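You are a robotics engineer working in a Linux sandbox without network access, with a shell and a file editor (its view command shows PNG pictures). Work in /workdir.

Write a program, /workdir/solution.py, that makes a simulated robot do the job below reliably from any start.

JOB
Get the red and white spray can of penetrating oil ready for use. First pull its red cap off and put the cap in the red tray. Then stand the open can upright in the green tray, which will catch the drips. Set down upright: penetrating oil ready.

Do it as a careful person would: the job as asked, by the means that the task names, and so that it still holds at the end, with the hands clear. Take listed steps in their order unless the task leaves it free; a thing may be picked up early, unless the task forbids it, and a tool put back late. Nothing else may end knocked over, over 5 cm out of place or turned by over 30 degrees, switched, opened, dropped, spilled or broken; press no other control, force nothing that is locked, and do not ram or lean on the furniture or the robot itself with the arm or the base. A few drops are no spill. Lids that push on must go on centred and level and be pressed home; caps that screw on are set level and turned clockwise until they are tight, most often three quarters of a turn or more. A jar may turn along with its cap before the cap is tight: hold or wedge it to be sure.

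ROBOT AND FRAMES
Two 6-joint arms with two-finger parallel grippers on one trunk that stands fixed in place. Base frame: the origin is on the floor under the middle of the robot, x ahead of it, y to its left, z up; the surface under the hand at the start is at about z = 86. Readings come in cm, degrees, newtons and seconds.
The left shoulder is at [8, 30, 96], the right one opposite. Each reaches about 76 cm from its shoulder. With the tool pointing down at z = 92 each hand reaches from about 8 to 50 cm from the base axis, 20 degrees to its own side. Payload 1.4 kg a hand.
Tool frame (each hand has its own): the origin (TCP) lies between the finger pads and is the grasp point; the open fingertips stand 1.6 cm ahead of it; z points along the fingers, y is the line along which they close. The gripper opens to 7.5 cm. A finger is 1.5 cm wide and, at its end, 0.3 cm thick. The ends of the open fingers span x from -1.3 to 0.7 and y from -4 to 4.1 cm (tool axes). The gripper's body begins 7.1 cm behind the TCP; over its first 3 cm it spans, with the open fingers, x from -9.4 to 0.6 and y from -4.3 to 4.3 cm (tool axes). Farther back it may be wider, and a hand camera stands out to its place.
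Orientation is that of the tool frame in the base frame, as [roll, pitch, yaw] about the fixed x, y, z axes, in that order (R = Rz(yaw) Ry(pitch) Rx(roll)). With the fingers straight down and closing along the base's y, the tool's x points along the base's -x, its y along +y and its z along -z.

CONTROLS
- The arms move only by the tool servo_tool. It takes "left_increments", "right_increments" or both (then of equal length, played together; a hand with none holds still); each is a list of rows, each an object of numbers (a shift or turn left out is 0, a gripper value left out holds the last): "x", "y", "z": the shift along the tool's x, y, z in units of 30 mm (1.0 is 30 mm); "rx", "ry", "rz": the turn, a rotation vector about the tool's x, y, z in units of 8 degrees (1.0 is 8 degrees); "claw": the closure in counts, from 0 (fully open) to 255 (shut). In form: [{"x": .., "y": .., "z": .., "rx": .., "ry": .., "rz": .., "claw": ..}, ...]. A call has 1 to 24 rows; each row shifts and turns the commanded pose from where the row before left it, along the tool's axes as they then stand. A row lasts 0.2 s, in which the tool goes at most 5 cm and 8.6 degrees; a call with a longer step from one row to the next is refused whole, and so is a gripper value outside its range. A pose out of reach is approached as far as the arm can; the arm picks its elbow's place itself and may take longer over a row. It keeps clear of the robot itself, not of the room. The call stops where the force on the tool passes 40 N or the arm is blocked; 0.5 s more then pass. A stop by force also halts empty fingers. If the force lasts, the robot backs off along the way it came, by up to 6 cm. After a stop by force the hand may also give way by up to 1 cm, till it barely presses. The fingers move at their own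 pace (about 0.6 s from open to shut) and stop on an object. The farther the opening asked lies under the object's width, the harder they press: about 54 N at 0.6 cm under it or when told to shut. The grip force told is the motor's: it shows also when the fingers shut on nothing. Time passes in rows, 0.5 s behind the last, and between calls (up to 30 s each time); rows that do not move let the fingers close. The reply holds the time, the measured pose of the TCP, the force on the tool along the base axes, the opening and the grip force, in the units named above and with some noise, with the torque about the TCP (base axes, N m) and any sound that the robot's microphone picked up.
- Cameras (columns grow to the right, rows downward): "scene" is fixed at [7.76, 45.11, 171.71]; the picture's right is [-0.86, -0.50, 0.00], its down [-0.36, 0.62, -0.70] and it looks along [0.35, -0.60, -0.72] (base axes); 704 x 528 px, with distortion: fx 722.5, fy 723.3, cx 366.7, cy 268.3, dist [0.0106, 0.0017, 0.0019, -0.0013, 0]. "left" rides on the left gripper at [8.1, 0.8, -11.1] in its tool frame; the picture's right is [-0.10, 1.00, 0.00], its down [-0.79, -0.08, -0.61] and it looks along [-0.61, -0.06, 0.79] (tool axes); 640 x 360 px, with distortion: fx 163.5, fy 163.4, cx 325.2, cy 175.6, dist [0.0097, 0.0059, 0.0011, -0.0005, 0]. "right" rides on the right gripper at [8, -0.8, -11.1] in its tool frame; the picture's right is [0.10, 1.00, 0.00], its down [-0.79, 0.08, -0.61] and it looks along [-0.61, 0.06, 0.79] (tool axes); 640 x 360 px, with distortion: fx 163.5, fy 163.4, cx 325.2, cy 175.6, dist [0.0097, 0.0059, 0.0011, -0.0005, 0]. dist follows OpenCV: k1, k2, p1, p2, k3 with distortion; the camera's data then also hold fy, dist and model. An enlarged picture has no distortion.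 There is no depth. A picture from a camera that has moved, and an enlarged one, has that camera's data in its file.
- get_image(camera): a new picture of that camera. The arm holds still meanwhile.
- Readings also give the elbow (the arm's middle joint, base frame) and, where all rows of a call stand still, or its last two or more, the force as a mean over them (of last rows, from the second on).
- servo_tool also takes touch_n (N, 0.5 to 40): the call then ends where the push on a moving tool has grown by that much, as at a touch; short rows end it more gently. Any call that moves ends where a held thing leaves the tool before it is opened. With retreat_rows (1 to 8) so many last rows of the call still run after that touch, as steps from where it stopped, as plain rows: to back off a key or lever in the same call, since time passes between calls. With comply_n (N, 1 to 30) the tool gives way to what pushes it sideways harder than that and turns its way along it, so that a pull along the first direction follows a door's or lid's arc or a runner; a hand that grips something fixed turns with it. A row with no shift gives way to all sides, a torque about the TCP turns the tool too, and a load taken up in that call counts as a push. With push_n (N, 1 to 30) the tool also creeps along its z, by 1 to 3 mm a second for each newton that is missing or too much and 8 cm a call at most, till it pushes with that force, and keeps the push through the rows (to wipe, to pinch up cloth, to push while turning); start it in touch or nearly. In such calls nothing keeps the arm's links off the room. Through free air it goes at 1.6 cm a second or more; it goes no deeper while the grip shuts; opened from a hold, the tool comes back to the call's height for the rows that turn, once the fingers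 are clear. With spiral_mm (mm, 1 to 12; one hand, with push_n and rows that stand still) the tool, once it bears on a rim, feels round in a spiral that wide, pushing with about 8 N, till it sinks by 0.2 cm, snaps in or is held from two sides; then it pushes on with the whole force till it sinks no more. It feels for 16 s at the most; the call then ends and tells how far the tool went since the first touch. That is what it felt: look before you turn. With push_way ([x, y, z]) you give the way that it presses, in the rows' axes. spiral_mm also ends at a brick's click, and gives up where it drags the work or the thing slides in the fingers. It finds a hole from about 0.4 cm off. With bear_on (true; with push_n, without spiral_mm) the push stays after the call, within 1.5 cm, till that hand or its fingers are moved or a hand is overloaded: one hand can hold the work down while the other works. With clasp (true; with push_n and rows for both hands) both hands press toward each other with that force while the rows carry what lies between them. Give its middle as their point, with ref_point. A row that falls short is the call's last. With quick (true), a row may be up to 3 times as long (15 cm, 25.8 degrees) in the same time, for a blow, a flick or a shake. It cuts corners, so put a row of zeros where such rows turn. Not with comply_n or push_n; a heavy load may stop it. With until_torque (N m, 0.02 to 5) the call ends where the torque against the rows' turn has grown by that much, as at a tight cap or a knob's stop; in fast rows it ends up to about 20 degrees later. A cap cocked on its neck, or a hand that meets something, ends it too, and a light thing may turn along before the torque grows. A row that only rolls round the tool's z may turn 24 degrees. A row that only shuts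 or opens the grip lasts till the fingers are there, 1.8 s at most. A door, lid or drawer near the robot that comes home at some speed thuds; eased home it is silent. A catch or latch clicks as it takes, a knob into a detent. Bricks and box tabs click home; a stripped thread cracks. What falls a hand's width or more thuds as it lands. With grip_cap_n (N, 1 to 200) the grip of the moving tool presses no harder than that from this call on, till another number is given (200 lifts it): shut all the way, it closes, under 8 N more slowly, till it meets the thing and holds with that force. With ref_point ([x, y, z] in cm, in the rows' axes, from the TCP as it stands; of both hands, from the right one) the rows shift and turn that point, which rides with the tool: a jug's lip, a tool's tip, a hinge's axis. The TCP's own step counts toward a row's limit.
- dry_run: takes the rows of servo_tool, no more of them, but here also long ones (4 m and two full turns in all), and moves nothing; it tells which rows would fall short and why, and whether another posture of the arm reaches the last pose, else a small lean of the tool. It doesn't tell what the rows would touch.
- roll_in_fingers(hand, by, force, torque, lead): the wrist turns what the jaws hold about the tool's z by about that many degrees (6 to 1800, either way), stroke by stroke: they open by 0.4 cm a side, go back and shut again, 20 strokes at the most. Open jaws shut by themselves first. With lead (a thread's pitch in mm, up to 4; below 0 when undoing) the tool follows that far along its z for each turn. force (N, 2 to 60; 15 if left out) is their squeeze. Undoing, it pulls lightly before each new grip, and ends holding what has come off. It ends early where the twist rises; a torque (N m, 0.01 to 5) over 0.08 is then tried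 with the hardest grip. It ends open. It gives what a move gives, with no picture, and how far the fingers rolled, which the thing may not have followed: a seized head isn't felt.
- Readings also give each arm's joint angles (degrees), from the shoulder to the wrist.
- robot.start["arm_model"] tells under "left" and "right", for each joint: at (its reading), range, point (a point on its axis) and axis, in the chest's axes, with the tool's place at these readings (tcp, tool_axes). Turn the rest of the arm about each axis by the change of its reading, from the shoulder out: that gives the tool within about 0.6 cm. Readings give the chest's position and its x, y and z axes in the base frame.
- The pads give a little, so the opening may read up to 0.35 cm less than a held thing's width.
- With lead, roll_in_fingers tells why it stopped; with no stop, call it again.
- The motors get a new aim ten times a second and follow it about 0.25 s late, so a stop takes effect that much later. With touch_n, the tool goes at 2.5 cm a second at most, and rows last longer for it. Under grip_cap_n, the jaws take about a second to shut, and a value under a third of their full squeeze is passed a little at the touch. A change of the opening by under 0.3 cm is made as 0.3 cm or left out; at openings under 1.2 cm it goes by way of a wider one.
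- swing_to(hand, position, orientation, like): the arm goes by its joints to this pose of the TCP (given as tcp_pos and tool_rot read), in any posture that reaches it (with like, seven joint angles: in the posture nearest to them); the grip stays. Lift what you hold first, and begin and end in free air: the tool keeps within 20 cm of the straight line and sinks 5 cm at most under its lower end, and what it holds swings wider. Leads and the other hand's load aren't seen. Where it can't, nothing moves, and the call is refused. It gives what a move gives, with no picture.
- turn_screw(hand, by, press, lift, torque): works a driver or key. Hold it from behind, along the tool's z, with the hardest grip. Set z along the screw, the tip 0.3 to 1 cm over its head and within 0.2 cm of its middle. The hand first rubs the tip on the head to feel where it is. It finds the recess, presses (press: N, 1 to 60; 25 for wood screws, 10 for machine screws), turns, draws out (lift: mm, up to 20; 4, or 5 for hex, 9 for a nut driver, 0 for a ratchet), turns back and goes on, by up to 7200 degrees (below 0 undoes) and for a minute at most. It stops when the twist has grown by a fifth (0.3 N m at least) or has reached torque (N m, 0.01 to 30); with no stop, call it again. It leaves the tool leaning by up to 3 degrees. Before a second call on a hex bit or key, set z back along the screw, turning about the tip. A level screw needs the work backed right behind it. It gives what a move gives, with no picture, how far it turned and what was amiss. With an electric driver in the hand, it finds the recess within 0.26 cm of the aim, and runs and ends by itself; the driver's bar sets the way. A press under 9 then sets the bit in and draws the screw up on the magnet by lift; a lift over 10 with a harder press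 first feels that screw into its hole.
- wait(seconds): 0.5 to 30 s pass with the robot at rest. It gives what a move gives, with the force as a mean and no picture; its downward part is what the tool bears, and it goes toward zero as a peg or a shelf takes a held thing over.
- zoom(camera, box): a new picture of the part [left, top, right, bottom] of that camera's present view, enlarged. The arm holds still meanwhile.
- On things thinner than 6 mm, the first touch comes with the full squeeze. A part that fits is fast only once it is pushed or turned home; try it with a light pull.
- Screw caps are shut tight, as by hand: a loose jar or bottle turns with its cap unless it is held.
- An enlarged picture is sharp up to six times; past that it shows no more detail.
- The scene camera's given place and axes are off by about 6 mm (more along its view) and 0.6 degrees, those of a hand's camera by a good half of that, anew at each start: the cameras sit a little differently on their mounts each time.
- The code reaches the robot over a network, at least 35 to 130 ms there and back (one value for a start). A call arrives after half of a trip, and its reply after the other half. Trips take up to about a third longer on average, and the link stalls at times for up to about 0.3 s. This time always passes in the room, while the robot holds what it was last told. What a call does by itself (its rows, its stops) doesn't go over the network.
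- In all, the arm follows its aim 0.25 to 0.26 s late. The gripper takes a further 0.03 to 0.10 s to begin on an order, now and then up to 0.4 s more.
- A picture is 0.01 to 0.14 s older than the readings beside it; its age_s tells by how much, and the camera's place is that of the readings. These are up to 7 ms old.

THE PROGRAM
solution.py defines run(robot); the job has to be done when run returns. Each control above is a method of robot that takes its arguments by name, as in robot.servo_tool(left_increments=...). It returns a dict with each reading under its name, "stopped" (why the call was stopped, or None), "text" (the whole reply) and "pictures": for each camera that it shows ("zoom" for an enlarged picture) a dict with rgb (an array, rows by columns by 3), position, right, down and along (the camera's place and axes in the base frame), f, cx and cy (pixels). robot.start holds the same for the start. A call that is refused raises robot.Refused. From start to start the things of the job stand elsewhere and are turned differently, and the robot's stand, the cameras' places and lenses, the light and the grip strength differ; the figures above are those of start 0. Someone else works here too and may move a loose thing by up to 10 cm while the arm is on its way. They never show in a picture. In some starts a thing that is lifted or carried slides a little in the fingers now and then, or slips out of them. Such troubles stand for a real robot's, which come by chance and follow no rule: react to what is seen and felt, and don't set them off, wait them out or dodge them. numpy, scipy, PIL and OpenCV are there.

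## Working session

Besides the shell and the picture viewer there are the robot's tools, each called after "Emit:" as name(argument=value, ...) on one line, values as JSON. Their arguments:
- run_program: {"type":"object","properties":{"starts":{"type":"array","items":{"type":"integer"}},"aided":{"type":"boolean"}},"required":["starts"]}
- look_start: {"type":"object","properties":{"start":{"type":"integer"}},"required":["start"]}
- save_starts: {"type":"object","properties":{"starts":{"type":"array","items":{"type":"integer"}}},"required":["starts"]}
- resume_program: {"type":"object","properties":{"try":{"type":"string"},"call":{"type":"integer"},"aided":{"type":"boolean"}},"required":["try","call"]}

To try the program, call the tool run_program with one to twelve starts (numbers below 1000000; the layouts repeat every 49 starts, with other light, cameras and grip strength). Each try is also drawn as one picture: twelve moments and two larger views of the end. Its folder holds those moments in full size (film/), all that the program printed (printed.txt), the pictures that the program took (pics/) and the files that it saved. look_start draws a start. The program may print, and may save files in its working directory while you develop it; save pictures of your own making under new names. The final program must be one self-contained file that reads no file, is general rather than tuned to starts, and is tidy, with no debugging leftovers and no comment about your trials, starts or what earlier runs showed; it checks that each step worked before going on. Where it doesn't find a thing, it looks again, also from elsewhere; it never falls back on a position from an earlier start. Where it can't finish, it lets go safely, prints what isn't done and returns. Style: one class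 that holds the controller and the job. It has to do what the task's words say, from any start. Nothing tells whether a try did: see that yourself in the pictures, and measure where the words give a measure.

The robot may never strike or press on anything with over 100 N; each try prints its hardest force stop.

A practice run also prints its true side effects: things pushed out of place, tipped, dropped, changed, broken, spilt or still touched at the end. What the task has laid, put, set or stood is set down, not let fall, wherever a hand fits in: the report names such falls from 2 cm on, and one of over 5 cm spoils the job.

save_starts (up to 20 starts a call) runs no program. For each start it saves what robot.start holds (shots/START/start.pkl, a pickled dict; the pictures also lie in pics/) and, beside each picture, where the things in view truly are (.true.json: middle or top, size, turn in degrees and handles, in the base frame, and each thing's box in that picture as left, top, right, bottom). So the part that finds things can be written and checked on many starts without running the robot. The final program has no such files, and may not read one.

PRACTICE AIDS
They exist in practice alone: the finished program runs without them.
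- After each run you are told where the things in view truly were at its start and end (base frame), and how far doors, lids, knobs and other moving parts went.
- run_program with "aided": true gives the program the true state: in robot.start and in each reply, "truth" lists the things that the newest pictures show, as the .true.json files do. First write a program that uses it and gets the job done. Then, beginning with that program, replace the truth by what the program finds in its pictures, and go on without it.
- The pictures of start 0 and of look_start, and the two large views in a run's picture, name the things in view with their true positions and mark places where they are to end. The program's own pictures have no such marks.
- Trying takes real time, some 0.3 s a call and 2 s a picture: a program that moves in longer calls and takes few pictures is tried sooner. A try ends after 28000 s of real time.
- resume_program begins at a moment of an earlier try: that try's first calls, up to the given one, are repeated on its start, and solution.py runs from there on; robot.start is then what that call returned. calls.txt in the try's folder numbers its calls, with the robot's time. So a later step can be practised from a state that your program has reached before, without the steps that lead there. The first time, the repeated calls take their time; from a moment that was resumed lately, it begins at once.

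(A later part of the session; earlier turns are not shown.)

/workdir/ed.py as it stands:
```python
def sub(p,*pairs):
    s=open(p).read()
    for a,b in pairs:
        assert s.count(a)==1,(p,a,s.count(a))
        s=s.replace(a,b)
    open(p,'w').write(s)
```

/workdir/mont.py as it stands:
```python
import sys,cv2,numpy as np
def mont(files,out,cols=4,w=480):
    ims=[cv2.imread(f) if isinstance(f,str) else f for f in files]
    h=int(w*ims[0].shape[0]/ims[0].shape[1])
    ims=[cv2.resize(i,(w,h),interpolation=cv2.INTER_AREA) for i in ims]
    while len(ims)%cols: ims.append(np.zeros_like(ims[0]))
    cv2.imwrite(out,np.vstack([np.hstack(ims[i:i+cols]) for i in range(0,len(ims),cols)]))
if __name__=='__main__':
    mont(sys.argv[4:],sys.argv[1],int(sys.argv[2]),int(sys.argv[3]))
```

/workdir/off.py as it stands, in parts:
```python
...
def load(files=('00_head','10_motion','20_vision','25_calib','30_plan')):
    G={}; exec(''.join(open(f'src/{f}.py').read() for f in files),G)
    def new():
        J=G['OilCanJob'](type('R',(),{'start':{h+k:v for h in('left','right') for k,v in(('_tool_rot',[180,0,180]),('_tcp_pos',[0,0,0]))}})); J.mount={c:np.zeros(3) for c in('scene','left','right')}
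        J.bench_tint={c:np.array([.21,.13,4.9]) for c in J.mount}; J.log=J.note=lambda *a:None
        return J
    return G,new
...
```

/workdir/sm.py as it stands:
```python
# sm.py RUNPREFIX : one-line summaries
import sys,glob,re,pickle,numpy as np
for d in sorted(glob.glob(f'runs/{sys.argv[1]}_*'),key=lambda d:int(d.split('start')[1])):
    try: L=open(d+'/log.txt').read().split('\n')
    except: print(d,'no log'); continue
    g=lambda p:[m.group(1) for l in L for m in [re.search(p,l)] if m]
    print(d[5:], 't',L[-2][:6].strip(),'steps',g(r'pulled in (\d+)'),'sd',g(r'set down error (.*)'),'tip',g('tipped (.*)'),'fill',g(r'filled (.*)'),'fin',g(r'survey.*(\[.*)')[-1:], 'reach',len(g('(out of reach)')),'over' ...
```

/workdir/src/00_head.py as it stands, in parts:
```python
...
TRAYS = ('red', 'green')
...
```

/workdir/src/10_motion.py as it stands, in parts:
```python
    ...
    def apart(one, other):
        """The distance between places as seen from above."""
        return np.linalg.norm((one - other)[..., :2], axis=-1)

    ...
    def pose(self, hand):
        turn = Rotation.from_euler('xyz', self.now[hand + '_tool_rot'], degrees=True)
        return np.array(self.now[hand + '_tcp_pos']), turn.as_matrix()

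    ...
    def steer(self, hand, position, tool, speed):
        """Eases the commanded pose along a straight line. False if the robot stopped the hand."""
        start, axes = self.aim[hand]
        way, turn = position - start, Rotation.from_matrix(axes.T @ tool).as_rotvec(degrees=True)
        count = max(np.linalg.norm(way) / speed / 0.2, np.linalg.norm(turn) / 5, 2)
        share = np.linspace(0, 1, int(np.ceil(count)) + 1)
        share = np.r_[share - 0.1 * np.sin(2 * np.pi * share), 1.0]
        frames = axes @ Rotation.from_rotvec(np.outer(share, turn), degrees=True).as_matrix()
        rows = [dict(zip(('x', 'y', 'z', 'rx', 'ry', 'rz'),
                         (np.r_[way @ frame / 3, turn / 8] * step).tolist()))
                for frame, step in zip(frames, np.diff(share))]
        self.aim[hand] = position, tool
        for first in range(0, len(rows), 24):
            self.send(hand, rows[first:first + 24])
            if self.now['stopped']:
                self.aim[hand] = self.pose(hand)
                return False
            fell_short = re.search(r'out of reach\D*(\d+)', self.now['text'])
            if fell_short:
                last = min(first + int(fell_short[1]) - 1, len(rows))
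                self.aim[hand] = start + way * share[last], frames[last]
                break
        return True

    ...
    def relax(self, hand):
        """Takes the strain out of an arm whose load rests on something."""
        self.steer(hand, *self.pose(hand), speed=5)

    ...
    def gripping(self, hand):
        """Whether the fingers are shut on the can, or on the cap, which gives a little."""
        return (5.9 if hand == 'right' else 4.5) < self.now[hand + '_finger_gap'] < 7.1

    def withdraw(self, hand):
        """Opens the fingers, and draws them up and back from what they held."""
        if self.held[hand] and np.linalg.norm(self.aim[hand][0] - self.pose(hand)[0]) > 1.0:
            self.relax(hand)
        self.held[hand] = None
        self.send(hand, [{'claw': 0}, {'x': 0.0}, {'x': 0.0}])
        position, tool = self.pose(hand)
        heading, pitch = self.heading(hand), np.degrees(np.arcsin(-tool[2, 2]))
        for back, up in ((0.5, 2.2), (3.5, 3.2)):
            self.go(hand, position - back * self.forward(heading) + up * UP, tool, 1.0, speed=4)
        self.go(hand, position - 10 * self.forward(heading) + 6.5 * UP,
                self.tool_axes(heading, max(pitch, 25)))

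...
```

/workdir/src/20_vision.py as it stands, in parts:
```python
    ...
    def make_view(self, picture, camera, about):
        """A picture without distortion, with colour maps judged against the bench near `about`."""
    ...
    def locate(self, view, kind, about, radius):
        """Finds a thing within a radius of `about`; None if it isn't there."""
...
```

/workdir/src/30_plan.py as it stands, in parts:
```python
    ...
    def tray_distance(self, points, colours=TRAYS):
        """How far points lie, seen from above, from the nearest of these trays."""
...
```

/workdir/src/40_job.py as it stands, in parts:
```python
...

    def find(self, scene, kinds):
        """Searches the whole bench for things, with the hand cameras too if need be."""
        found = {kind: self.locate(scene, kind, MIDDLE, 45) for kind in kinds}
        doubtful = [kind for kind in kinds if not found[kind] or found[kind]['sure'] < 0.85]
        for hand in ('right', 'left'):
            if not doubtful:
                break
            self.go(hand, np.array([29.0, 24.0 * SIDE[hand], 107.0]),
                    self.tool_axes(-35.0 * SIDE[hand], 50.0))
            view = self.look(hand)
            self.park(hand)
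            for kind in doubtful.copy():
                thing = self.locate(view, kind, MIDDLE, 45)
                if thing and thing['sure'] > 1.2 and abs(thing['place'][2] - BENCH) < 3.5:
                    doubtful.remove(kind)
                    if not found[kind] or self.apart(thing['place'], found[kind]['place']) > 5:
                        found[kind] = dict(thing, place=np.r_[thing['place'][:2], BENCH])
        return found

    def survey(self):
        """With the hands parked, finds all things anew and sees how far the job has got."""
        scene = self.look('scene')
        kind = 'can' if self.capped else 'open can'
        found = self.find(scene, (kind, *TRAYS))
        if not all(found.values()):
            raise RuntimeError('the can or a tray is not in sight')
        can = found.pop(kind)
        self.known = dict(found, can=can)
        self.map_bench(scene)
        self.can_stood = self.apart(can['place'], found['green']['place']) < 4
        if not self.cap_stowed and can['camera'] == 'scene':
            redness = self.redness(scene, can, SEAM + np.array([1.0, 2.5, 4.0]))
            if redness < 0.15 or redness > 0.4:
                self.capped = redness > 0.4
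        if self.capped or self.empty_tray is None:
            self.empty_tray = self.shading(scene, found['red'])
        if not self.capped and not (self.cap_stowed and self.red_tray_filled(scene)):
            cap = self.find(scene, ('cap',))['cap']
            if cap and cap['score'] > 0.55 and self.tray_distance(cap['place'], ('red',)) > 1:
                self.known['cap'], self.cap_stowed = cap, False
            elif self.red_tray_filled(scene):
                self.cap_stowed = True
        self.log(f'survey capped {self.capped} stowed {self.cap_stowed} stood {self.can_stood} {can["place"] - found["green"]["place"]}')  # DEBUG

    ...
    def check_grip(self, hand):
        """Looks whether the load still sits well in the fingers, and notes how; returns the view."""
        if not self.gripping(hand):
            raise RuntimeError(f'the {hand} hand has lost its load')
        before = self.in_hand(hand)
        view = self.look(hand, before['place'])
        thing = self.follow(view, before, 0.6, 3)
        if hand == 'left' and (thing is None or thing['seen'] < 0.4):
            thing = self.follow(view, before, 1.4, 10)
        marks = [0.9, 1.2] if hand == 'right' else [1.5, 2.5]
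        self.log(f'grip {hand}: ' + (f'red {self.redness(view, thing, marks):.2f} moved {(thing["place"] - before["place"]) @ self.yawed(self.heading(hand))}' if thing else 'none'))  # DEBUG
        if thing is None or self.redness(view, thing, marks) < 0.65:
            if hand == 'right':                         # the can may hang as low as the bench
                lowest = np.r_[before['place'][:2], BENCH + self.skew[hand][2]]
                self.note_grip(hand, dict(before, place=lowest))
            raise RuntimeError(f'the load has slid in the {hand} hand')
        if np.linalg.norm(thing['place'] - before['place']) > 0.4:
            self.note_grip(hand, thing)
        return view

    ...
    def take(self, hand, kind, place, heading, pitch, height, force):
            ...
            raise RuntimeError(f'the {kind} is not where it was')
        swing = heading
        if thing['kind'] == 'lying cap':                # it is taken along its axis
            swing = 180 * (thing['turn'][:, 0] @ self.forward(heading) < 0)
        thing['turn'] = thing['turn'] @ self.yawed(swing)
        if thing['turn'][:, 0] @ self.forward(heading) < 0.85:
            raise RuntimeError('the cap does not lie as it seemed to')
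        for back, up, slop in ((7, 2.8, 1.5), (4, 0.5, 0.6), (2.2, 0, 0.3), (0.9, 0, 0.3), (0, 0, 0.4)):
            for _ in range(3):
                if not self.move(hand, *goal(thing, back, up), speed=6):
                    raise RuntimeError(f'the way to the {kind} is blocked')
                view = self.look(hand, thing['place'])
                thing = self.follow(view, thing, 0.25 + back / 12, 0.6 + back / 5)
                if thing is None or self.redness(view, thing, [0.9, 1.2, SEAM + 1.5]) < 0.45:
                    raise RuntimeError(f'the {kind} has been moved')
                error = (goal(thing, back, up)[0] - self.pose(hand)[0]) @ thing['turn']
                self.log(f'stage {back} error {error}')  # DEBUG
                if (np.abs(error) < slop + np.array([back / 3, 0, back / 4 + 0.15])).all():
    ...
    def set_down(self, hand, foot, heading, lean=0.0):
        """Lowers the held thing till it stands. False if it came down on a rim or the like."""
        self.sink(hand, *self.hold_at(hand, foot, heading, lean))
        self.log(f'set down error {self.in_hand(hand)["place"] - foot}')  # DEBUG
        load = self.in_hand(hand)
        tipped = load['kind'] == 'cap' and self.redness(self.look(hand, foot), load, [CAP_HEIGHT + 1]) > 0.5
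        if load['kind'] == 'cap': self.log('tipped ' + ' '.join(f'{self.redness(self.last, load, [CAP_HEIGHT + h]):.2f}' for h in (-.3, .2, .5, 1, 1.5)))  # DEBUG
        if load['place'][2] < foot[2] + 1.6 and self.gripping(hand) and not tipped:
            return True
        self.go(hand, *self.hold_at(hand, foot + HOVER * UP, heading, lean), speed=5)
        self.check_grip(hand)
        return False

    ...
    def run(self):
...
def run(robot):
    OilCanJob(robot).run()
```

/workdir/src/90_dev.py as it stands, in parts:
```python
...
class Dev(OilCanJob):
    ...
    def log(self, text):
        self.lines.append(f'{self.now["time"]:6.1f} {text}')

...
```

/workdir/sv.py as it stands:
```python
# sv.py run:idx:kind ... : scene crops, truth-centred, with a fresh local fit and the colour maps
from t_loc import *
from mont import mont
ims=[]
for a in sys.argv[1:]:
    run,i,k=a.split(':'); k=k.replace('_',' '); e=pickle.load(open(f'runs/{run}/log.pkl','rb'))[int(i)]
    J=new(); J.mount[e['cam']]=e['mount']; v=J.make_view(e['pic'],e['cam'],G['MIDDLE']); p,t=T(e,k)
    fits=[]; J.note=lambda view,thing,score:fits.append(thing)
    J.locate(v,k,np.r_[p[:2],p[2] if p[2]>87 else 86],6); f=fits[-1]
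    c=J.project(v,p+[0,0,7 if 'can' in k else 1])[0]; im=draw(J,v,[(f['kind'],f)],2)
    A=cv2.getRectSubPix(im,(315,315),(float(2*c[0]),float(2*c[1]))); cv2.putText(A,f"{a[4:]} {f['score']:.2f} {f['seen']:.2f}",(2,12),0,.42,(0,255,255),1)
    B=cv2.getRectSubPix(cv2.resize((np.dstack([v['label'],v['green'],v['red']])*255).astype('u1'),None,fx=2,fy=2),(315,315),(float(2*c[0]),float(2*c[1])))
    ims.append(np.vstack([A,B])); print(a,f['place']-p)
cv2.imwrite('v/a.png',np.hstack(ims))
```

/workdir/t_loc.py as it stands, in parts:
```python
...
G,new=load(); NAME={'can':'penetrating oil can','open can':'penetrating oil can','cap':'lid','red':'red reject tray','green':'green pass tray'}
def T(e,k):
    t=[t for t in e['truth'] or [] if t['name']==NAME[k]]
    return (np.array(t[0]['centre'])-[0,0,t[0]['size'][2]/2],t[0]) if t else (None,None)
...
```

```bash
cd /workdir && python sm.py 025 | cut -c1-420; python - <<'E'
from ed import sub
sub('src/10_motion.py',
("""            if self.now['stopped']:
                self.aim[hand] = self.pose(hand)
                return False
""","""            if self.now['stopped']:
                self.aim[hand] = self.pose(hand)
            if self.held[hand] and not self.gripping(hand):
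                raise RuntimeError(f'the {hand} hand has lost its load')
            if self.now['stopped']:
                return False
"""),
("""        if self.held[hand] and np.linalg.norm(self.aim[hand][0] - self.pose(hand)[0]) > 1.0:
            self.relax(hand)
        self.held[hand] = None
""","""        loaded, self.held[hand] = self.held[hand], None
        if loaded and np.linalg.norm(self.aim[hand][0] - self.pose(hand)[0]) > 1.0:
            self.relax(hand)
"""))
sub('src/40_job.py',
("""        if not self.gripping(hand):
            raise RuntimeError(f'the {hand} hand has lost its load')
        before""","""        before"""),
(" < foot[2] + 1.6 and self.gripping(hand) and not tipped"," < foot[2] + 1.6 and not tipped"))
E
sed -i "s/^SCENARIOS = .*/SCENARIOS = ['drop']/" src/95_trouble.py && ./build.sh
```

```text
025_start4 t 219.5 steps ['3'] sd ['[ 0.06  0.38 -0.03]', '[0.67 0.23 1.53]', '[ 0.78 -0.15  0.2 ]', '[ 0.86  0.07 -0.08]'] tip ['0.10 0.07 0.05 0.01 0.01', '0.91 0.00 0.00 0.00 0.00'] fill ['0.49', '0.49'] fin ['[0.51 0.26 0.  ]'] reach 0 over 0 ['(staged lowdrop)', 'the left hand has lost its load']
025_start7 t 230.4 steps ['6'] sd ['[ 0.28  0.34 -0.44]', '[0.98 0.16 2.64]', '[ 0.91 -0.37 -0.11]', '[ 0.74 -0.08 -0.19]'] tip ['0.00 0.00 0.00 0.00 0.00', '1.00 0.27 0.00 0.00 0.00'] fill ['0.40', '0.40'] fin ['[ 0.36 -0.17 -0.  ]'] reach 0 over 0 ['(staged lowdrop)', 'the left hand has lost its load']
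025_start31 t 225.7 steps ['3'] sd ['[ 0.09  0.34 -0.02]', '[0.88 0.23 2.35]', '[ 1.03 -0.18 -0.21]', '[ 0.86  0.08 -0.24]'] tip ['0.00 0.00 0.00 0.00 0.00', '1.00 0.32 0.00 0.00 0.00'] fill ['0.59', '0.63'] fin ['[ 0.83 -0.15  0.  ]'] reach 3 over 0 ['(staged lowdrop)', 'the left hand has lost its load']
1175 solution.py
```

Emit:
run_program(starts=[1,6,29,39], aided=true)

```text
start 1: the program ran to its end; ended at 224 s after 177 calls; force stops 0; side effects: none; picture: runs/026_start1/film.png
truly, at the start (base frame, cm): penetrating oil can middle [52.0, 0.2, 94.1], turned 165.0 degrees; reject tray top [54.0, 33.4, 86.4], turned -128.0 degrees; good tray top [39.3, -12.1, 86.4], turned 176.0 degrees; red reject tray middle [54.0, 33.4, 87.5], turned -128.0 degrees; green pass tray middle [39.3, -12.1, 87.5], turned 176.0 degrees; pliers middle [60.3, -28.2, 86.8], turned -80.0 degrees; insulating tape middle [62.0, -41.0, 86.9], turned -90.0 degrees; scorched ring middle [61.0, 16.0, 86.3], turned -90.0 degrees; socket screw middle [58.5, 7.9, 86.5], turned -102.0 degrees; spring clip middle [61.5, 49.6, 86.6], turned -85.0 degrees; steel setting disc middle [70.0, -30.0, 86.5], turned -90.0 degrees; scorched ring middle [66.0, 14.8, 86.3], turned -90.0 degrees; spring clip middle [63.2, 49.8, 86.6], turned 88.0 degrees; hex key middle [61.0, -5.0, 86.2], turned -82.0 degrees; spring clip middle [65.0, 50.0, 86.6], turned -92.0 degrees; spring clip middle [61.4, 54.5, 86.6], turned 91.0 degrees
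truly, at the end (base frame, cm): penetrating oil can middle [40.0, -11.7, 94.5], turned -75.0 degrees; reject tray top [54.6, 33.6, 86.4], turned -126.0 degrees; good tray top [39.5, -11.8, 86.4], turned 176.0 degrees; green pass tray middle [39.5, -11.8, 87.5], turned 176.0 degrees; lid middle [54.3, 32.7, 88.7], turned -90.0 degrees; red reject tray middle [54.6, 33.6, 87.5], turned -126.0 degrees; pliers middle [60.3, -28.2, 86.8], turned -80.0 degrees; insulating tape middle [62.0, -41.0, 86.9], turned -90.0 degrees; scorched ring middle [61.0, 16.0, 86.3], turned -90.0 degrees; spring clip middle [61.5, 49.6, 86.6], turned -85.0 degrees; socket screw middle [58.5, 7.9, 86.5], turned -102.0 degrees
truly, parts that move: parts scale tare button slides from 0 (shut) to 2 (open) mm: -0 at the start, -0 to -0 on the way, -0 at the end; gauge plunger slides from 0 (shut) to 40 (open) mm: -0 at the start, -0 to -0 on the way, -0 at the end; blue release sleeve slides from 0 (shut) to 5 (open) mm: -0 at the start, -0 to -0 on the way, -0 at the end
Setback: the left hand has lost its load.
Penetrating oil ready.

start 6: the program ran to its end; ended at 126 s after 100 calls; force stops 0; side effects: lube/cap on the floor; picture: runs/026_start6/film.png
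truly, at the start (base frame, cm): penetrating oil can middle [56.4, 10.3, 94.1], turned 90.0 degrees; reject tray top [43.4, 26.7, 86.4], turned 28.0 degrees; good tray top [50.0, -5.0, 86.4], turned 21.0 degrees; red reject tray middle [43.4, 26.7, 87.5], turned 28.0 degrees; pliers middle [65.3, -28.2, 86.8], turned -80.0 degrees; green pass tray middle [50.0, -5.0, 87.5], turned 21.0 degrees; lid middle [56.4, 10.3, 101.3], turned 90.0 degrees; insulating tape middle [67.0, -41.0, 86.9], turned -90.0 degrees; scorched ring middle [66.0, 16.0, 86.3], turned -90.0 degrees; socket screw middle [63.5, 7.9, 86.5], turned -102.0 degrees; scorched ring middle [71.0, 14.8, 86.3], turned -90.0 degrees; hex key middle [66.0, -5.0, 86.2], turned -82.0 degrees; steel setting disc middle [75.0, -30.0, 86.5], turned -90.0 degrees; spring clip middle [66.4, 54.5, 86.6], turned 91.0 degrees; yellow clip tray middle [70.0, 52.0, 87.5], turned -90.0 degrees; spring clip middle [68.2, 54.5, 86.6], turned -89.0 degrees
truly, at the end (base frame, cm): penetrating oil can middle [41.3, 6.7, 94.1], turned 163.0 degrees; reject tray top [43.4, 26.8, 86.4], turned 28.0 degrees; good tray top [50.4, -4.9, 86.4], turned 20.0 degrees; red reject tray middle [43.4, 26.8, 87.5], turned 28.0 degrees; green pass tray middle [50.4, -4.9, 87.5], turned 20.0 degrees; pliers middle [65.3, -28.2, 86.8], turned -80.0 degrees
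truly, parts that move: parts scale tare button slides from 0 (shut) to 2 (open) mm: -0 at the start, -0 to -0 on the way, -0 at the end
Setback: the left hand has lost its load.
Setback: the cap is not in sight.
Setback: the cap is not in sight.
Setback: the cap is not in sight.
Setback: the cap is not in sight.
Setback: the cap is not in sight.
Setback: the cap is not in sight.
Setback: the cap is not in sight.
Setback: the cap is not in sight.
Setback: the cap is not in sight.
Not done: the cap is not in the red tray; the can does not stand in the green tray.

start 29: the program ran to its end; ended at 129 s after 99 calls; force stops 0; side effects: none; picture: runs/026_start29/film.png
truly, at the start (base frame, cm): penetrating oil can middle [53.5, 12.5, 94.1], turned -179.0 degrees; reject tray top [40.9, 24.2, 86.4], turned 20.0 degrees; good tray top [53.4, 1.3, 86.4], turned -100.0 degrees; red reject tray middle [40.9, 24.2, 87.5], turned 20.0 degrees; pliers middle [65.3, -28.2, 86.8], turned -80.0 degrees; lid middle [53.5, 12.5, 101.3], turned -179.0 degrees; insulating tape middle [67.0, -41.0, 86.9], turned -90.0 degrees; scorched ring middle [66.0, 16.0, 86.3], turned -90.0 degrees; green pass tray middle [53.4, 1.3, 87.5], turned -100.0 degrees; socket screw middle [63.5, 7.9, 86.5], turned -102.0 degrees; hex key middle [66.0, -5.0, 86.2], turned -82.0 degrees; scorched ring middle [71.0, 14.8, 86.3], turned -90.0 degrees; steel setting disc middle [75.0, -30.0, 86.5], turned -90.0 degrees; spring clip middle [70.0, 50.0, 86.6], turned -92.0 degrees; yellow clip tray middle [70.0, 52.0, 87.5], turned -90.0 degrees; spring clip middle [68.2, 54.5, 86.6], turned -89.0 degrees
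truly, at the end (base frame, cm): penetrating oil can middle [42.0, 5.9, 94.1], turned -95.0 degrees; reject tray top [40.9, 24.4, 86.4], turned 20.0 degrees; good tray top [53.4, 1.3, 86.4], turned -100.0 degrees; red reject tray middle [40.9, 24.4, 87.5], turned 20.0 degrees; lid middle [45.2, 16.1, 88.3], turned 19.0 degrees; pliers middle [65.3, -28.2, 86.8], turned -80.0 degrees; green pass tray middle [53.4, 1.3, 87.5], turned -100.0 degrees; insulating tape middle [67.0, -41.0, 86.9], turned -90.0 degrees
truly, parts that move: parts scale tare button slides from 0 (shut) to 2 (open) mm: -0 at the start, -0 to -0 on the way, -0 at the end
Setback: the left hand has lost its load.
Setback: the cap is not in sight.
Setback: the cap is not in sight.
Setback: the cap is not in sight.
Setback: the cap is not in sight.
Setback: the cap is not in sight.
Setback: the cap is not in sight.
Setback: the cap is not in sight.
Setback: the cap is not in sight.
Setback: the cap is not in sight.
Not done: the cap is not in the red tray; the can does not stand in the green tray.

start 39: the program ran to its end; ended at 132 s after 96 calls; force stops 0; side effects: lube/cap on the floor; picture: runs/026_start39/film.png
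truly, at the start (base frame, cm): penetrating oil can middle [47.0, 1.1, 94.1], turned 37.0 degrees; reject tray top [46.6, 20.9, 86.4], turned -14.0 degrees; good tray top [55.8, -20.8, 86.4], turned 91.0 degrees; red reject tray middle [46.6, 20.9, 87.5], turned -14.0 degrees; green pass tray middle [55.8, -20.8, 87.5], turned 91.0 degrees; pliers middle [70.3, -28.2, 86.8], turned -80.0 degrees; insulating tape middle [72.0, -41.0, 86.9], turned -90.0 degrees; lid middle [47.0, 1.1, 101.3], turned 37.0 degrees; hex key middle [71.0, -5.0, 86.2], turned -82.0 degrees; spanner middle [77.0, -9.0, 86.4], turned -94.0 degrees; scorched ring middle [71.0, 16.0, 86.3], turned -90.0 degrees; socket screw middle [68.5, 7.9, 86.5], turned -102.0 degrees; parts scale tare button middle [71.4, -61.5, 87.9], slid to -0.0 (shut 0.0, open 0.2)
truly, at the end (base frame, cm): penetrating oil can middle [48.0, 3.8, 94.1], turned 50.0 degrees; reject tray top [46.6, 21.0, 86.4], turned -14.0 degrees; good tray top [55.8, -20.8, 86.4], turned 91.0 degrees; red reject tray middle [46.6, 21.0, 87.5], turned -14.0 degrees; green pass tray middle [55.8, -20.8, 87.5], turned 91.0 degrees
truly, parts that move: parts scale tare button slides from 0 (shut) to 2 (open) mm: -0 at the start, -0 to -0 on the way, -0 at the end
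Setback: the left hand has lost its load.
Setback: the cap is not in sight.
Setback: the cap is not in sight.
Setback: the cap is not in sight.
Setback: the cap is not in sight.
Setback: the cap is not in sight.
Setback: the cap is not in sight.
Setback: the cap is not in sight.
Setback: the cap is not in sight.
Setback: the cap is not in sight.
Not done: the cap is not in the red tray; the can does not stand in the green tray.
```

```bash
cd /workdir && grep -n "cap \[" runs/026_start{29,6,39,1}/log.txt | grep scene | awk -F: '!s[$1]++' | cut -c1-200; i=$(grep "scene.* cap \[" runs/026_start29/log.txt | head -1 | grep -o '#[0-9]*' | cut -c2-); python sv.py 026_start29:$i:cap
```

```text
runs/026_start29/log.txt:126: 121.9   #26 scene lying cap [42.59 22.23 86.  ] up [-0.  0.] seen 0.38 score 0.64 err [-2.61  6.13 -0.  ] tilt 180
runs/026_start6/log.txt:126: 119.2   #25 scene lying cap [46.92 24.85 86.  ] up [-0. -0.] seen 0.42 score 0.64 err 
runs/026_start39/log.txt:120: 123.2   #23 scene lying cap [50.02 17.78 86.  ] up [0. 0.] seen 0.41 score 0.53 err 
runs/026_start1/log.txt:131: 124.1   #27 scene cap [52.52 22.97 86.  ] up [-0.  0.] seen 0.90 score 0.98 err [ 0.52 -0.03 -0.  ]
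026_start29:26:cap [-1.35  5.14 -0.  ]
```

View /workdir/v/a.png

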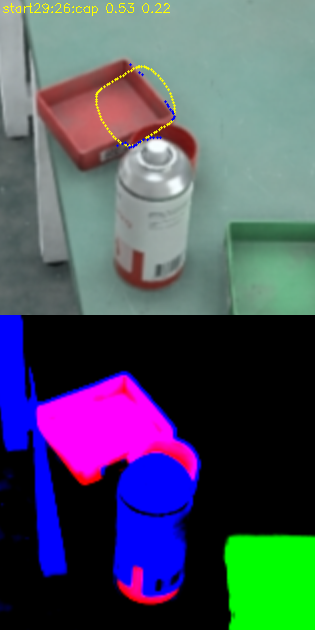

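```bash
cd /workdir && python - <<'E'
from ed import sub
sub('src/20_vision.py',
("""        for _ in range(3):
            trial, top""","""        if kind == 'cap':                               # the red tray's corners look much like it
            merit[:, self.tray_distance(places, ('red',)) < 2.0] = -np.inf
        for _ in range(3):
            trial, top"""))
sub('src/40_job.py',
("""        doubtful = [kind for kind in kinds if not found[kind] or found[kind]['sure'] < 0.85]
""","""        doubtful = [kind for kind in kinds if not found[kind] or found[kind]['sure'] < enough]
"""),
("def find(self, scene, kinds):","def find(self, scene, kinds, enough):"),
("self.find(scene, (kind, *TRAYS))","self.find(scene, (kind, *TRAYS), 0.85)"),
("self.find(scene, ('cap',))['cap']","self.find(scene, ('cap',), 1.2)['cap']"))
E
cat > t_cap.py <<'E'
from t_loc import *
def f(run):
    L=pickle.load(open(run+'/log.pkl','rb')); out=[]; prev=None
    for i,e in enumerate(L):
        R=e['read']
        if e['cam']!='scene' or not(R['left_tcp_pos'][0]<28 and R['right_tcp_pos'][0]<28): continue
        lid=T(e,'cap')[0]
        if lid is not None and lid[2]>95: continue
        key=str(None if lid is None else lid.round())
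        if key==prev: continue
        prev=key
        J=new(); v=J.make_view(e['pic'],'scene',G['MIDDLE']); J.known['red']=J.locate(v,'red',G['MIDDLE'],45)
        c=J.locate(v,'cap',G['MIDDLE'],45)
        state='none' if lid is None else 'in' if J.tray_distance(lid,('red',))==0 else 'loose'
        out.append((state,f"{run[5:]}:{i} "+('-' if c is None else f"{c['kind'][0]} sc{c['score']:.2f} se{c['seen']:.2f} td{J.tray_distance(c['place'],('red',)):.0f}"+(f" e{J.apart(c['place'],lid):.1f}" if state=='loose' else ''))))
    return out
if __name__=='__main__':
    res=sum(Pool(2).map(f,sorted(glob.glob('runs/02[13-6]*')+glob.glob('runs/017_start14'))),[])
    for s in('loose','none','in'): print(s,'; '.join(x[1] for x in res if x[0]==s))
E
python t_cap.py
```

```text
loose 023_start31:27 c sc0.91 se0.81 td4 e0.8; 023_start38:40 c sc0.98 se1.00 td9 e0.6; 025_start31:27 c sc0.75 se0.76 td4 e0.8; 025_start4:27 c sc0.75 se0.81 td4 e1.0; 025_start7:28 c sc1.00 se1.00 td5 e1.4; 026_start1:27 c sc0.98 se0.90 td4 e0.5; 026_start29:26 l sc0.62 se0.32 td50 e48.7
none 017_start14:84 l sc1.00 se0.75 td13; 023_start0:27 c sc1.00 se1.00 td12; 026_start39:23 c sc0.46 se0.30 td11; 026_start6:25 c sc0.50 se0.31 td12
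in 021_start0:35 c sc0.38 se0.57 td31; 021_start1:38 c sc0.60 se0.28 td41; 021_start10:33 c sc0.65 se0.28 td38; 021_start18:46 l sc0.73 se0.26 td45; 021_start28:35 l sc0.65 se0.42 td35; 021_start29:34 l sc0.62 se0.32 td49; 021_start30:36 l sc0.45 se0.31 td31; 021_start31:33 -; 021_start4:32 l sc0.50 se0.39 td44; 021_start6:32 -; 021_start7:36 l sc0.44 se0.28 td43; 021_start8:34 -; 023_start10:27 l sc0.43 se0.45 td12; 023_start31:38 l sc0.41 se0.22 td11; 023_start38:52 l sc0.51 se0.34 td45; 024_start0:45 l sc0.50 se0.28 td42; 024_start10:43 l sc0.67 se0.28 td37; 024_start28:52 l sc0.64 se0.48 td38; 025_start31:39 c sc0.42 se0.31 td11; 025_start4:40 l sc0.50 se0.38 td44; 025_start7:41 l sc0.38 se0.49 td7; 026_start1:39 c sc0.54 se0.26 td17
```

```bash
cd /workdir && ls && ls src && cat build.sh && wc -l src/* && grep -n "score'\] > 0.55" src/*.py
```

```text
build.sh
colstat.py
ed.py
exp_base.py
fm.py
fv.py
geo.py
kin.py
lv.py
mont.py
off.py
pics
runs
shots
sm.py
solution.py
src
src_v1
src_v2
src_v2b
start0
sv.py
t_acc.py
t_cap.py
t_capin.py
t_f0.py
t_f1.py
t_hand.py
t_hl.py
t_loc.py
t_moved.py
t_plan.py
t_rel.py
t_scene.py
t_stripe.py
t_tmp.py
t_unwrap.py
t_z.py
tab.py
v
00_head.py
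10_motion.py
20_vision.py
25_calib.py
30_plan.py
40_job.py
90_dev.py
95_trouble.py
#!/bin/bash
cd /workdir
if [ "$1" = final ]; then cat src/[0-8]*.py | grep -v '# DEBUG' > solution.py; else cat src/[0-9]*.py > solution.py; fi
python -c "import solution" && wc -l solution.py
   59 src/00_head.py
  140 src/10_motion.py
  307 src/20_vision.py
   26 src/25_calib.py
  107 src/30_plan.py
  413 src/40_job.py
   73 src/90_dev.py
   52 src/95_trouble.py
 1177 total
src/40_job.py:59:            if cap and cap['score'] > 0.55 and self.tray_distance(cap['place'], ('red',)) > 1:
```

```bash
cd /workdir && cat src/00_head.py src/10_motion.py
```

```text
"""Uncap the spray can, put the cap in the red tray and stand the can in the green tray.

The right hand holds the can down on the bench while the left hand, coming from the opposite
side, pulls the cap off. Things are found by fitting their outlines to the pictures: roughly in
the scene camera, then finely in a hand camera. After any setback the hands set down what they
hold, and the job goes on from what the pictures then show.

Lengths are in cm, angles in degrees. A thing is a dict of its kind, the place of its foot and
its turn; a heading is the direction, seen from above, in which a hand's fingers point.
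"""
import re

import cv2
import numpy as np
from scipy import ndimage
from scipy.spatial.transform import Rotation

BENCH = 86.0                            # height of the bench top
MIDDLE = np.array([54.0, 0.0, BENCH])   # of the area that the arms can work in
RADIUS = 3.25                           # of the can and of its cap
SEAM, CAN_TOP = 13.0, 17.6              # heights of the cap's two ends on the can
CAP_HEIGHT = CAN_TOP - SEAM
DOME = np.array([[3.3, 13.0], [2.9, 13.7], [2.2, 14.4], [1.5, 14.9], [0.7, 15.9]])  # radius, height
BAND = (0.35, 1.5)                      # heights of the red band round the can's foot
TRAY = np.array([5.5, 5.0])             # half length and half width of a tray
TRAY_RIM, TRAY_FLOOR = 3.0, 0.4
HOVER = TRAY_RIM + 1.7                  # height at which a load is carried

FINGER_END = np.array([[0.47, 3.83, 1.55], [0.47, 4.03, 1.55], [0.5, 4.38, -0.5],
                       [0.5, 3.78, -0.5], [-2.5, 3.78, -0.2], [-0.4, 3.78, 1.55]])  # tool axes
CAMERA_CORNER = np.array([8.8, 0.0, -12.3])     # the lowest point of a level hand, in tool axes
CAN_GRIPS = ((9.0, 8.3), (16.0, 9.0))   # pitch of the hand, height of the grip on the can
CAP_GRIP = 2.9                          # height of the grip on the cap
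SHORT = 0.5                             # a grip stays short of the axis, to leave the other hand room
LIGHT, MEDIUM, FIRM = 18, 35, 200       # limits of the grip force, in newtons
ATTEMPTS = 10

UP = np.array([0.0, 0.0, 1.0])
SIDE = {'left': 1, 'right': -1}
TRAYS = ('red', 'green')


class OilCanJob:
    def __init__(self, robot):
        self.robot = robot
        self.now = robot.start                          # the newest readings
        self.aim = dict.fromkeys(SIDE)                  # where each hand would be without a load
        self.held = dict.fromkeys(SIDE)                 # the held thing, in tool axes
        self.upright = dict.fromkeys(SIDE, UP)          # the true vertical, in a hand's readings
        self.skew = dict.fromkeys(SIDE)                 # a hand's readings less the scene camera's
        self.mount = {camera: np.zeros(3) for camera in ('scene', *SIDE)}
        self.bench_tint = {camera: np.array([0.21, 0.13, 4.9]) for camera in self.mount}
        self.known = {}                                 # each thing as it was last seen
        self.failed = {hand: [] for hand in SIDE}       # headings that a hand has tried in vain
        self.inside_edge = self.clutter = None          # maps of the bench
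        self.empty_tray = None                          # the shading in the red tray without the cap
        self.squeeze = MEDIUM                           # the grip on the cap for the next pull
        self.capped, self.cap_stowed, self.can_stood = True, False, False

    # ------------------------------------------------------------------ motion

    @staticmethod
    def yawed(yaw):
        return Rotation.from_euler('z', yaw, degrees=True).as_matrix()

    @staticmethod
    def forward(heading):
        heading = np.radians(heading)
        return np.stack([np.cos(heading), np.sin(heading), np.zeros_like(heading)], -1)

    @staticmethod
    def apart(one, other):
        """The distance between places as seen from above."""
        return np.linalg.norm((one - other)[..., :2], axis=-1)

    def tool_axes(self, heading, pitch):
        """The tool's axes, as columns, with the fingers pointing this way and closing level."""
        pitch = np.radians(pitch)[..., None]
        z = self.forward(heading) * np.cos(pitch) - UP * np.sin(pitch)
        y = np.broadcast_to(self.forward(np.add(heading, 90)), z.shape)
        return np.stack([np.cross(y, z), y, z], -1)

    def pose(self, hand):
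        turn = Rotation.from_euler('xyz', self.now[hand + '_tool_rot'], degrees=True)
        return np.array(self.now[hand + '_tcp_pos']), turn.as_matrix()

    def heading(self, hand):
        across = self.pose(hand)[1][:, 1]
        return np.degrees(np.arctan2(-across[0], across[1]))

    def level(self, hand, heading):
        """The tilt that upright things have in this hand's readings, which are some degrees off."""
        vertical = self.yawed(heading) @ self.upright[hand]
        return Rotation.align_vectors([vertical], [UP])[0].as_matrix()

    def send(self, hand, rows, **options):
        self.now = self.robot.servo_tool(**{hand + '_increments': rows}, **options)

    def steer(self, hand, position, tool, speed):
        """Eases the commanded pose along a straight line. False if the robot stopped the hand."""
        start, axes = self.aim[hand]
        way, turn = position - start, Rotation.from_matrix(axes.T @ tool).as_rotvec(degrees=True)
        count = max(np.linalg.norm(way) / speed / 0.2, np.linalg.norm(turn) / 5, 2)
        share = np.linspace(0, 1, int(np.ceil(count)) + 1)
        share = np.r_[share - 0.1 * np.sin(2 * np.pi * share), 1.0]
        frames = axes @ Rotation.from_rotvec(np.outer(share, turn), degrees=True).as_matrix()
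        rows = [dict(zip(('x', 'y', 'z', 'rx', 'ry', 'rz'),
                         (np.r_[way @ frame / 3, turn / 8] * step).tolist()))
                for frame, step in zip(frames, np.diff(share))]
        self.aim[hand] = position, tool
        for first in range(0, len(rows), 24):
            self.send(hand, rows[first:first + 24])
            if self.now['stopped']:
                self.aim[hand] = self.pose(hand)
            if self.held[hand] and not self.gripping(hand):
                raise RuntimeError(f'the {hand} hand has lost its load')
            if self.now['stopped']:
                return False
            fell_short = re.search(r'out of reach\D*(\d+)', self.now['text'])
            if fell_short:
                last = min(first + int(fell_short[1]) - 1, len(rows))
                self.aim[hand] = start + way * share[last], frames[last]
                break
        return True

    def move(self, hand, position, tool=None, speed=14.0):
        """Takes the step from the measured pose to this one, and so makes up for the arm's sag."""
        here, axes = self.pose(hand)
        if not self.held[hand]:
            self.aim[hand] = here, axes
        aim, aim_axes = self.aim[hand]
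        turn = np.eye(3) if tool is None else tool @ axes.T
        return self.steer(hand, aim + position - here, turn @ aim_axes, speed)

    def go(self, hand, position, tool=None, within=1.5, speed=14.0):
        """Moves through free air until the tool is there, or as near as it gets."""
        for _ in range(3):
            if not self.move(hand, position, tool, speed):
                return
            if np.linalg.norm(self.pose(hand)[0] - position) < within:
                return

    def travel(self, hand, position, tool):
        """Goes to a pose, over the top of the can if that stands in the way."""
        start, axes = self.pose(hand)
        swept = [start, position, start + axes @ CAMERA_CORNER, position + tool @ CAMERA_CORNER]
        swept = cv2.convexHull(np.float32(swept)[:, :2].copy())
        can = self.known['can']['place']
        berth = np.clip(min(self.apart(start, can), self.apart(position, can)) - 0.5, 7.3, 8.5)
        if cv2.pointPolygonTest(swept, can[:2].tolist(), True) > -berth:
            self.log('travel over')  # DEBUG
            for place, turn in ((start, axes), (position, tool)):
                self.go(hand, np.r_[place[:2], BENCH + CAN_TOP + 6], turn)
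        self.go(hand, position, tool)

    def strain(self, hand, pose, rise):
        """Draws a hand that holds something fast up or down, and keeps its pose in all else."""
        self.move(hand, np.r_[pose[0][:2], self.pose(hand)[0][2] + rise], pose[1], speed=3)

    def relax(self, hand):
        """Takes the strain out of an arm whose load rests on something."""
        self.steer(hand, *self.pose(hand), speed=5)

    def sink(self, hand, position, tool):
        """Lowers the hand at this place until its load stands and bears its own weight."""
        for _ in range(20):
            height = self.pose(hand)[0][2]
            self.strain(hand, (position, tool), -1.2)
            reached = self.pose(hand)[0][2]
            lead = np.interp(reached - position[2], [0.5, 1.5], [1.1, 2.5])     # joints stick a little
            if reached > height - 0.35 and self.aim[hand][0][2] < reached - lead:
                break
        self.relax(hand)

    def shut_hand(self, hand, force):
        self.send(hand, [{'claw': 255}] + [{'x': 0.0}] * 5, grip_cap_n=force)
        return self.gripping(hand)

    def gripping(self, hand):
        """Whether the fingers are shut on the can, or on the cap, which gives a little."""
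        return (5.9 if hand == 'right' else 4.5) < self.now[hand + '_finger_gap'] < 7.1

    def withdraw(self, hand):
        """Opens the fingers, and draws them up and back from what they held."""
        loaded, self.held[hand] = self.held[hand], None
        if loaded and np.linalg.norm(self.aim[hand][0] - self.pose(hand)[0]) > 1.0:
            self.relax(hand)
        self.send(hand, [{'claw': 0}, {'x': 0.0}, {'x': 0.0}])
        position, tool = self.pose(hand)
        heading, pitch = self.heading(hand), np.degrees(np.arcsin(-tool[2, 2]))
        for back, up in ((0.5, 2.2), (3.5, 3.2)):
            self.go(hand, position - back * self.forward(heading) + up * UP, tool, 1.0, speed=4)
        self.go(hand, position - 10 * self.forward(heading) + 6.5 * UP,
                self.tool_axes(heading, max(pitch, 25)))

    def park(self, hand):
        route = self.travel if self.known else self.go
        route(hand, np.array([26.0, 32.0 * SIDE[hand], 104.0]), self.tool_axes(0.0, 45.0))
```

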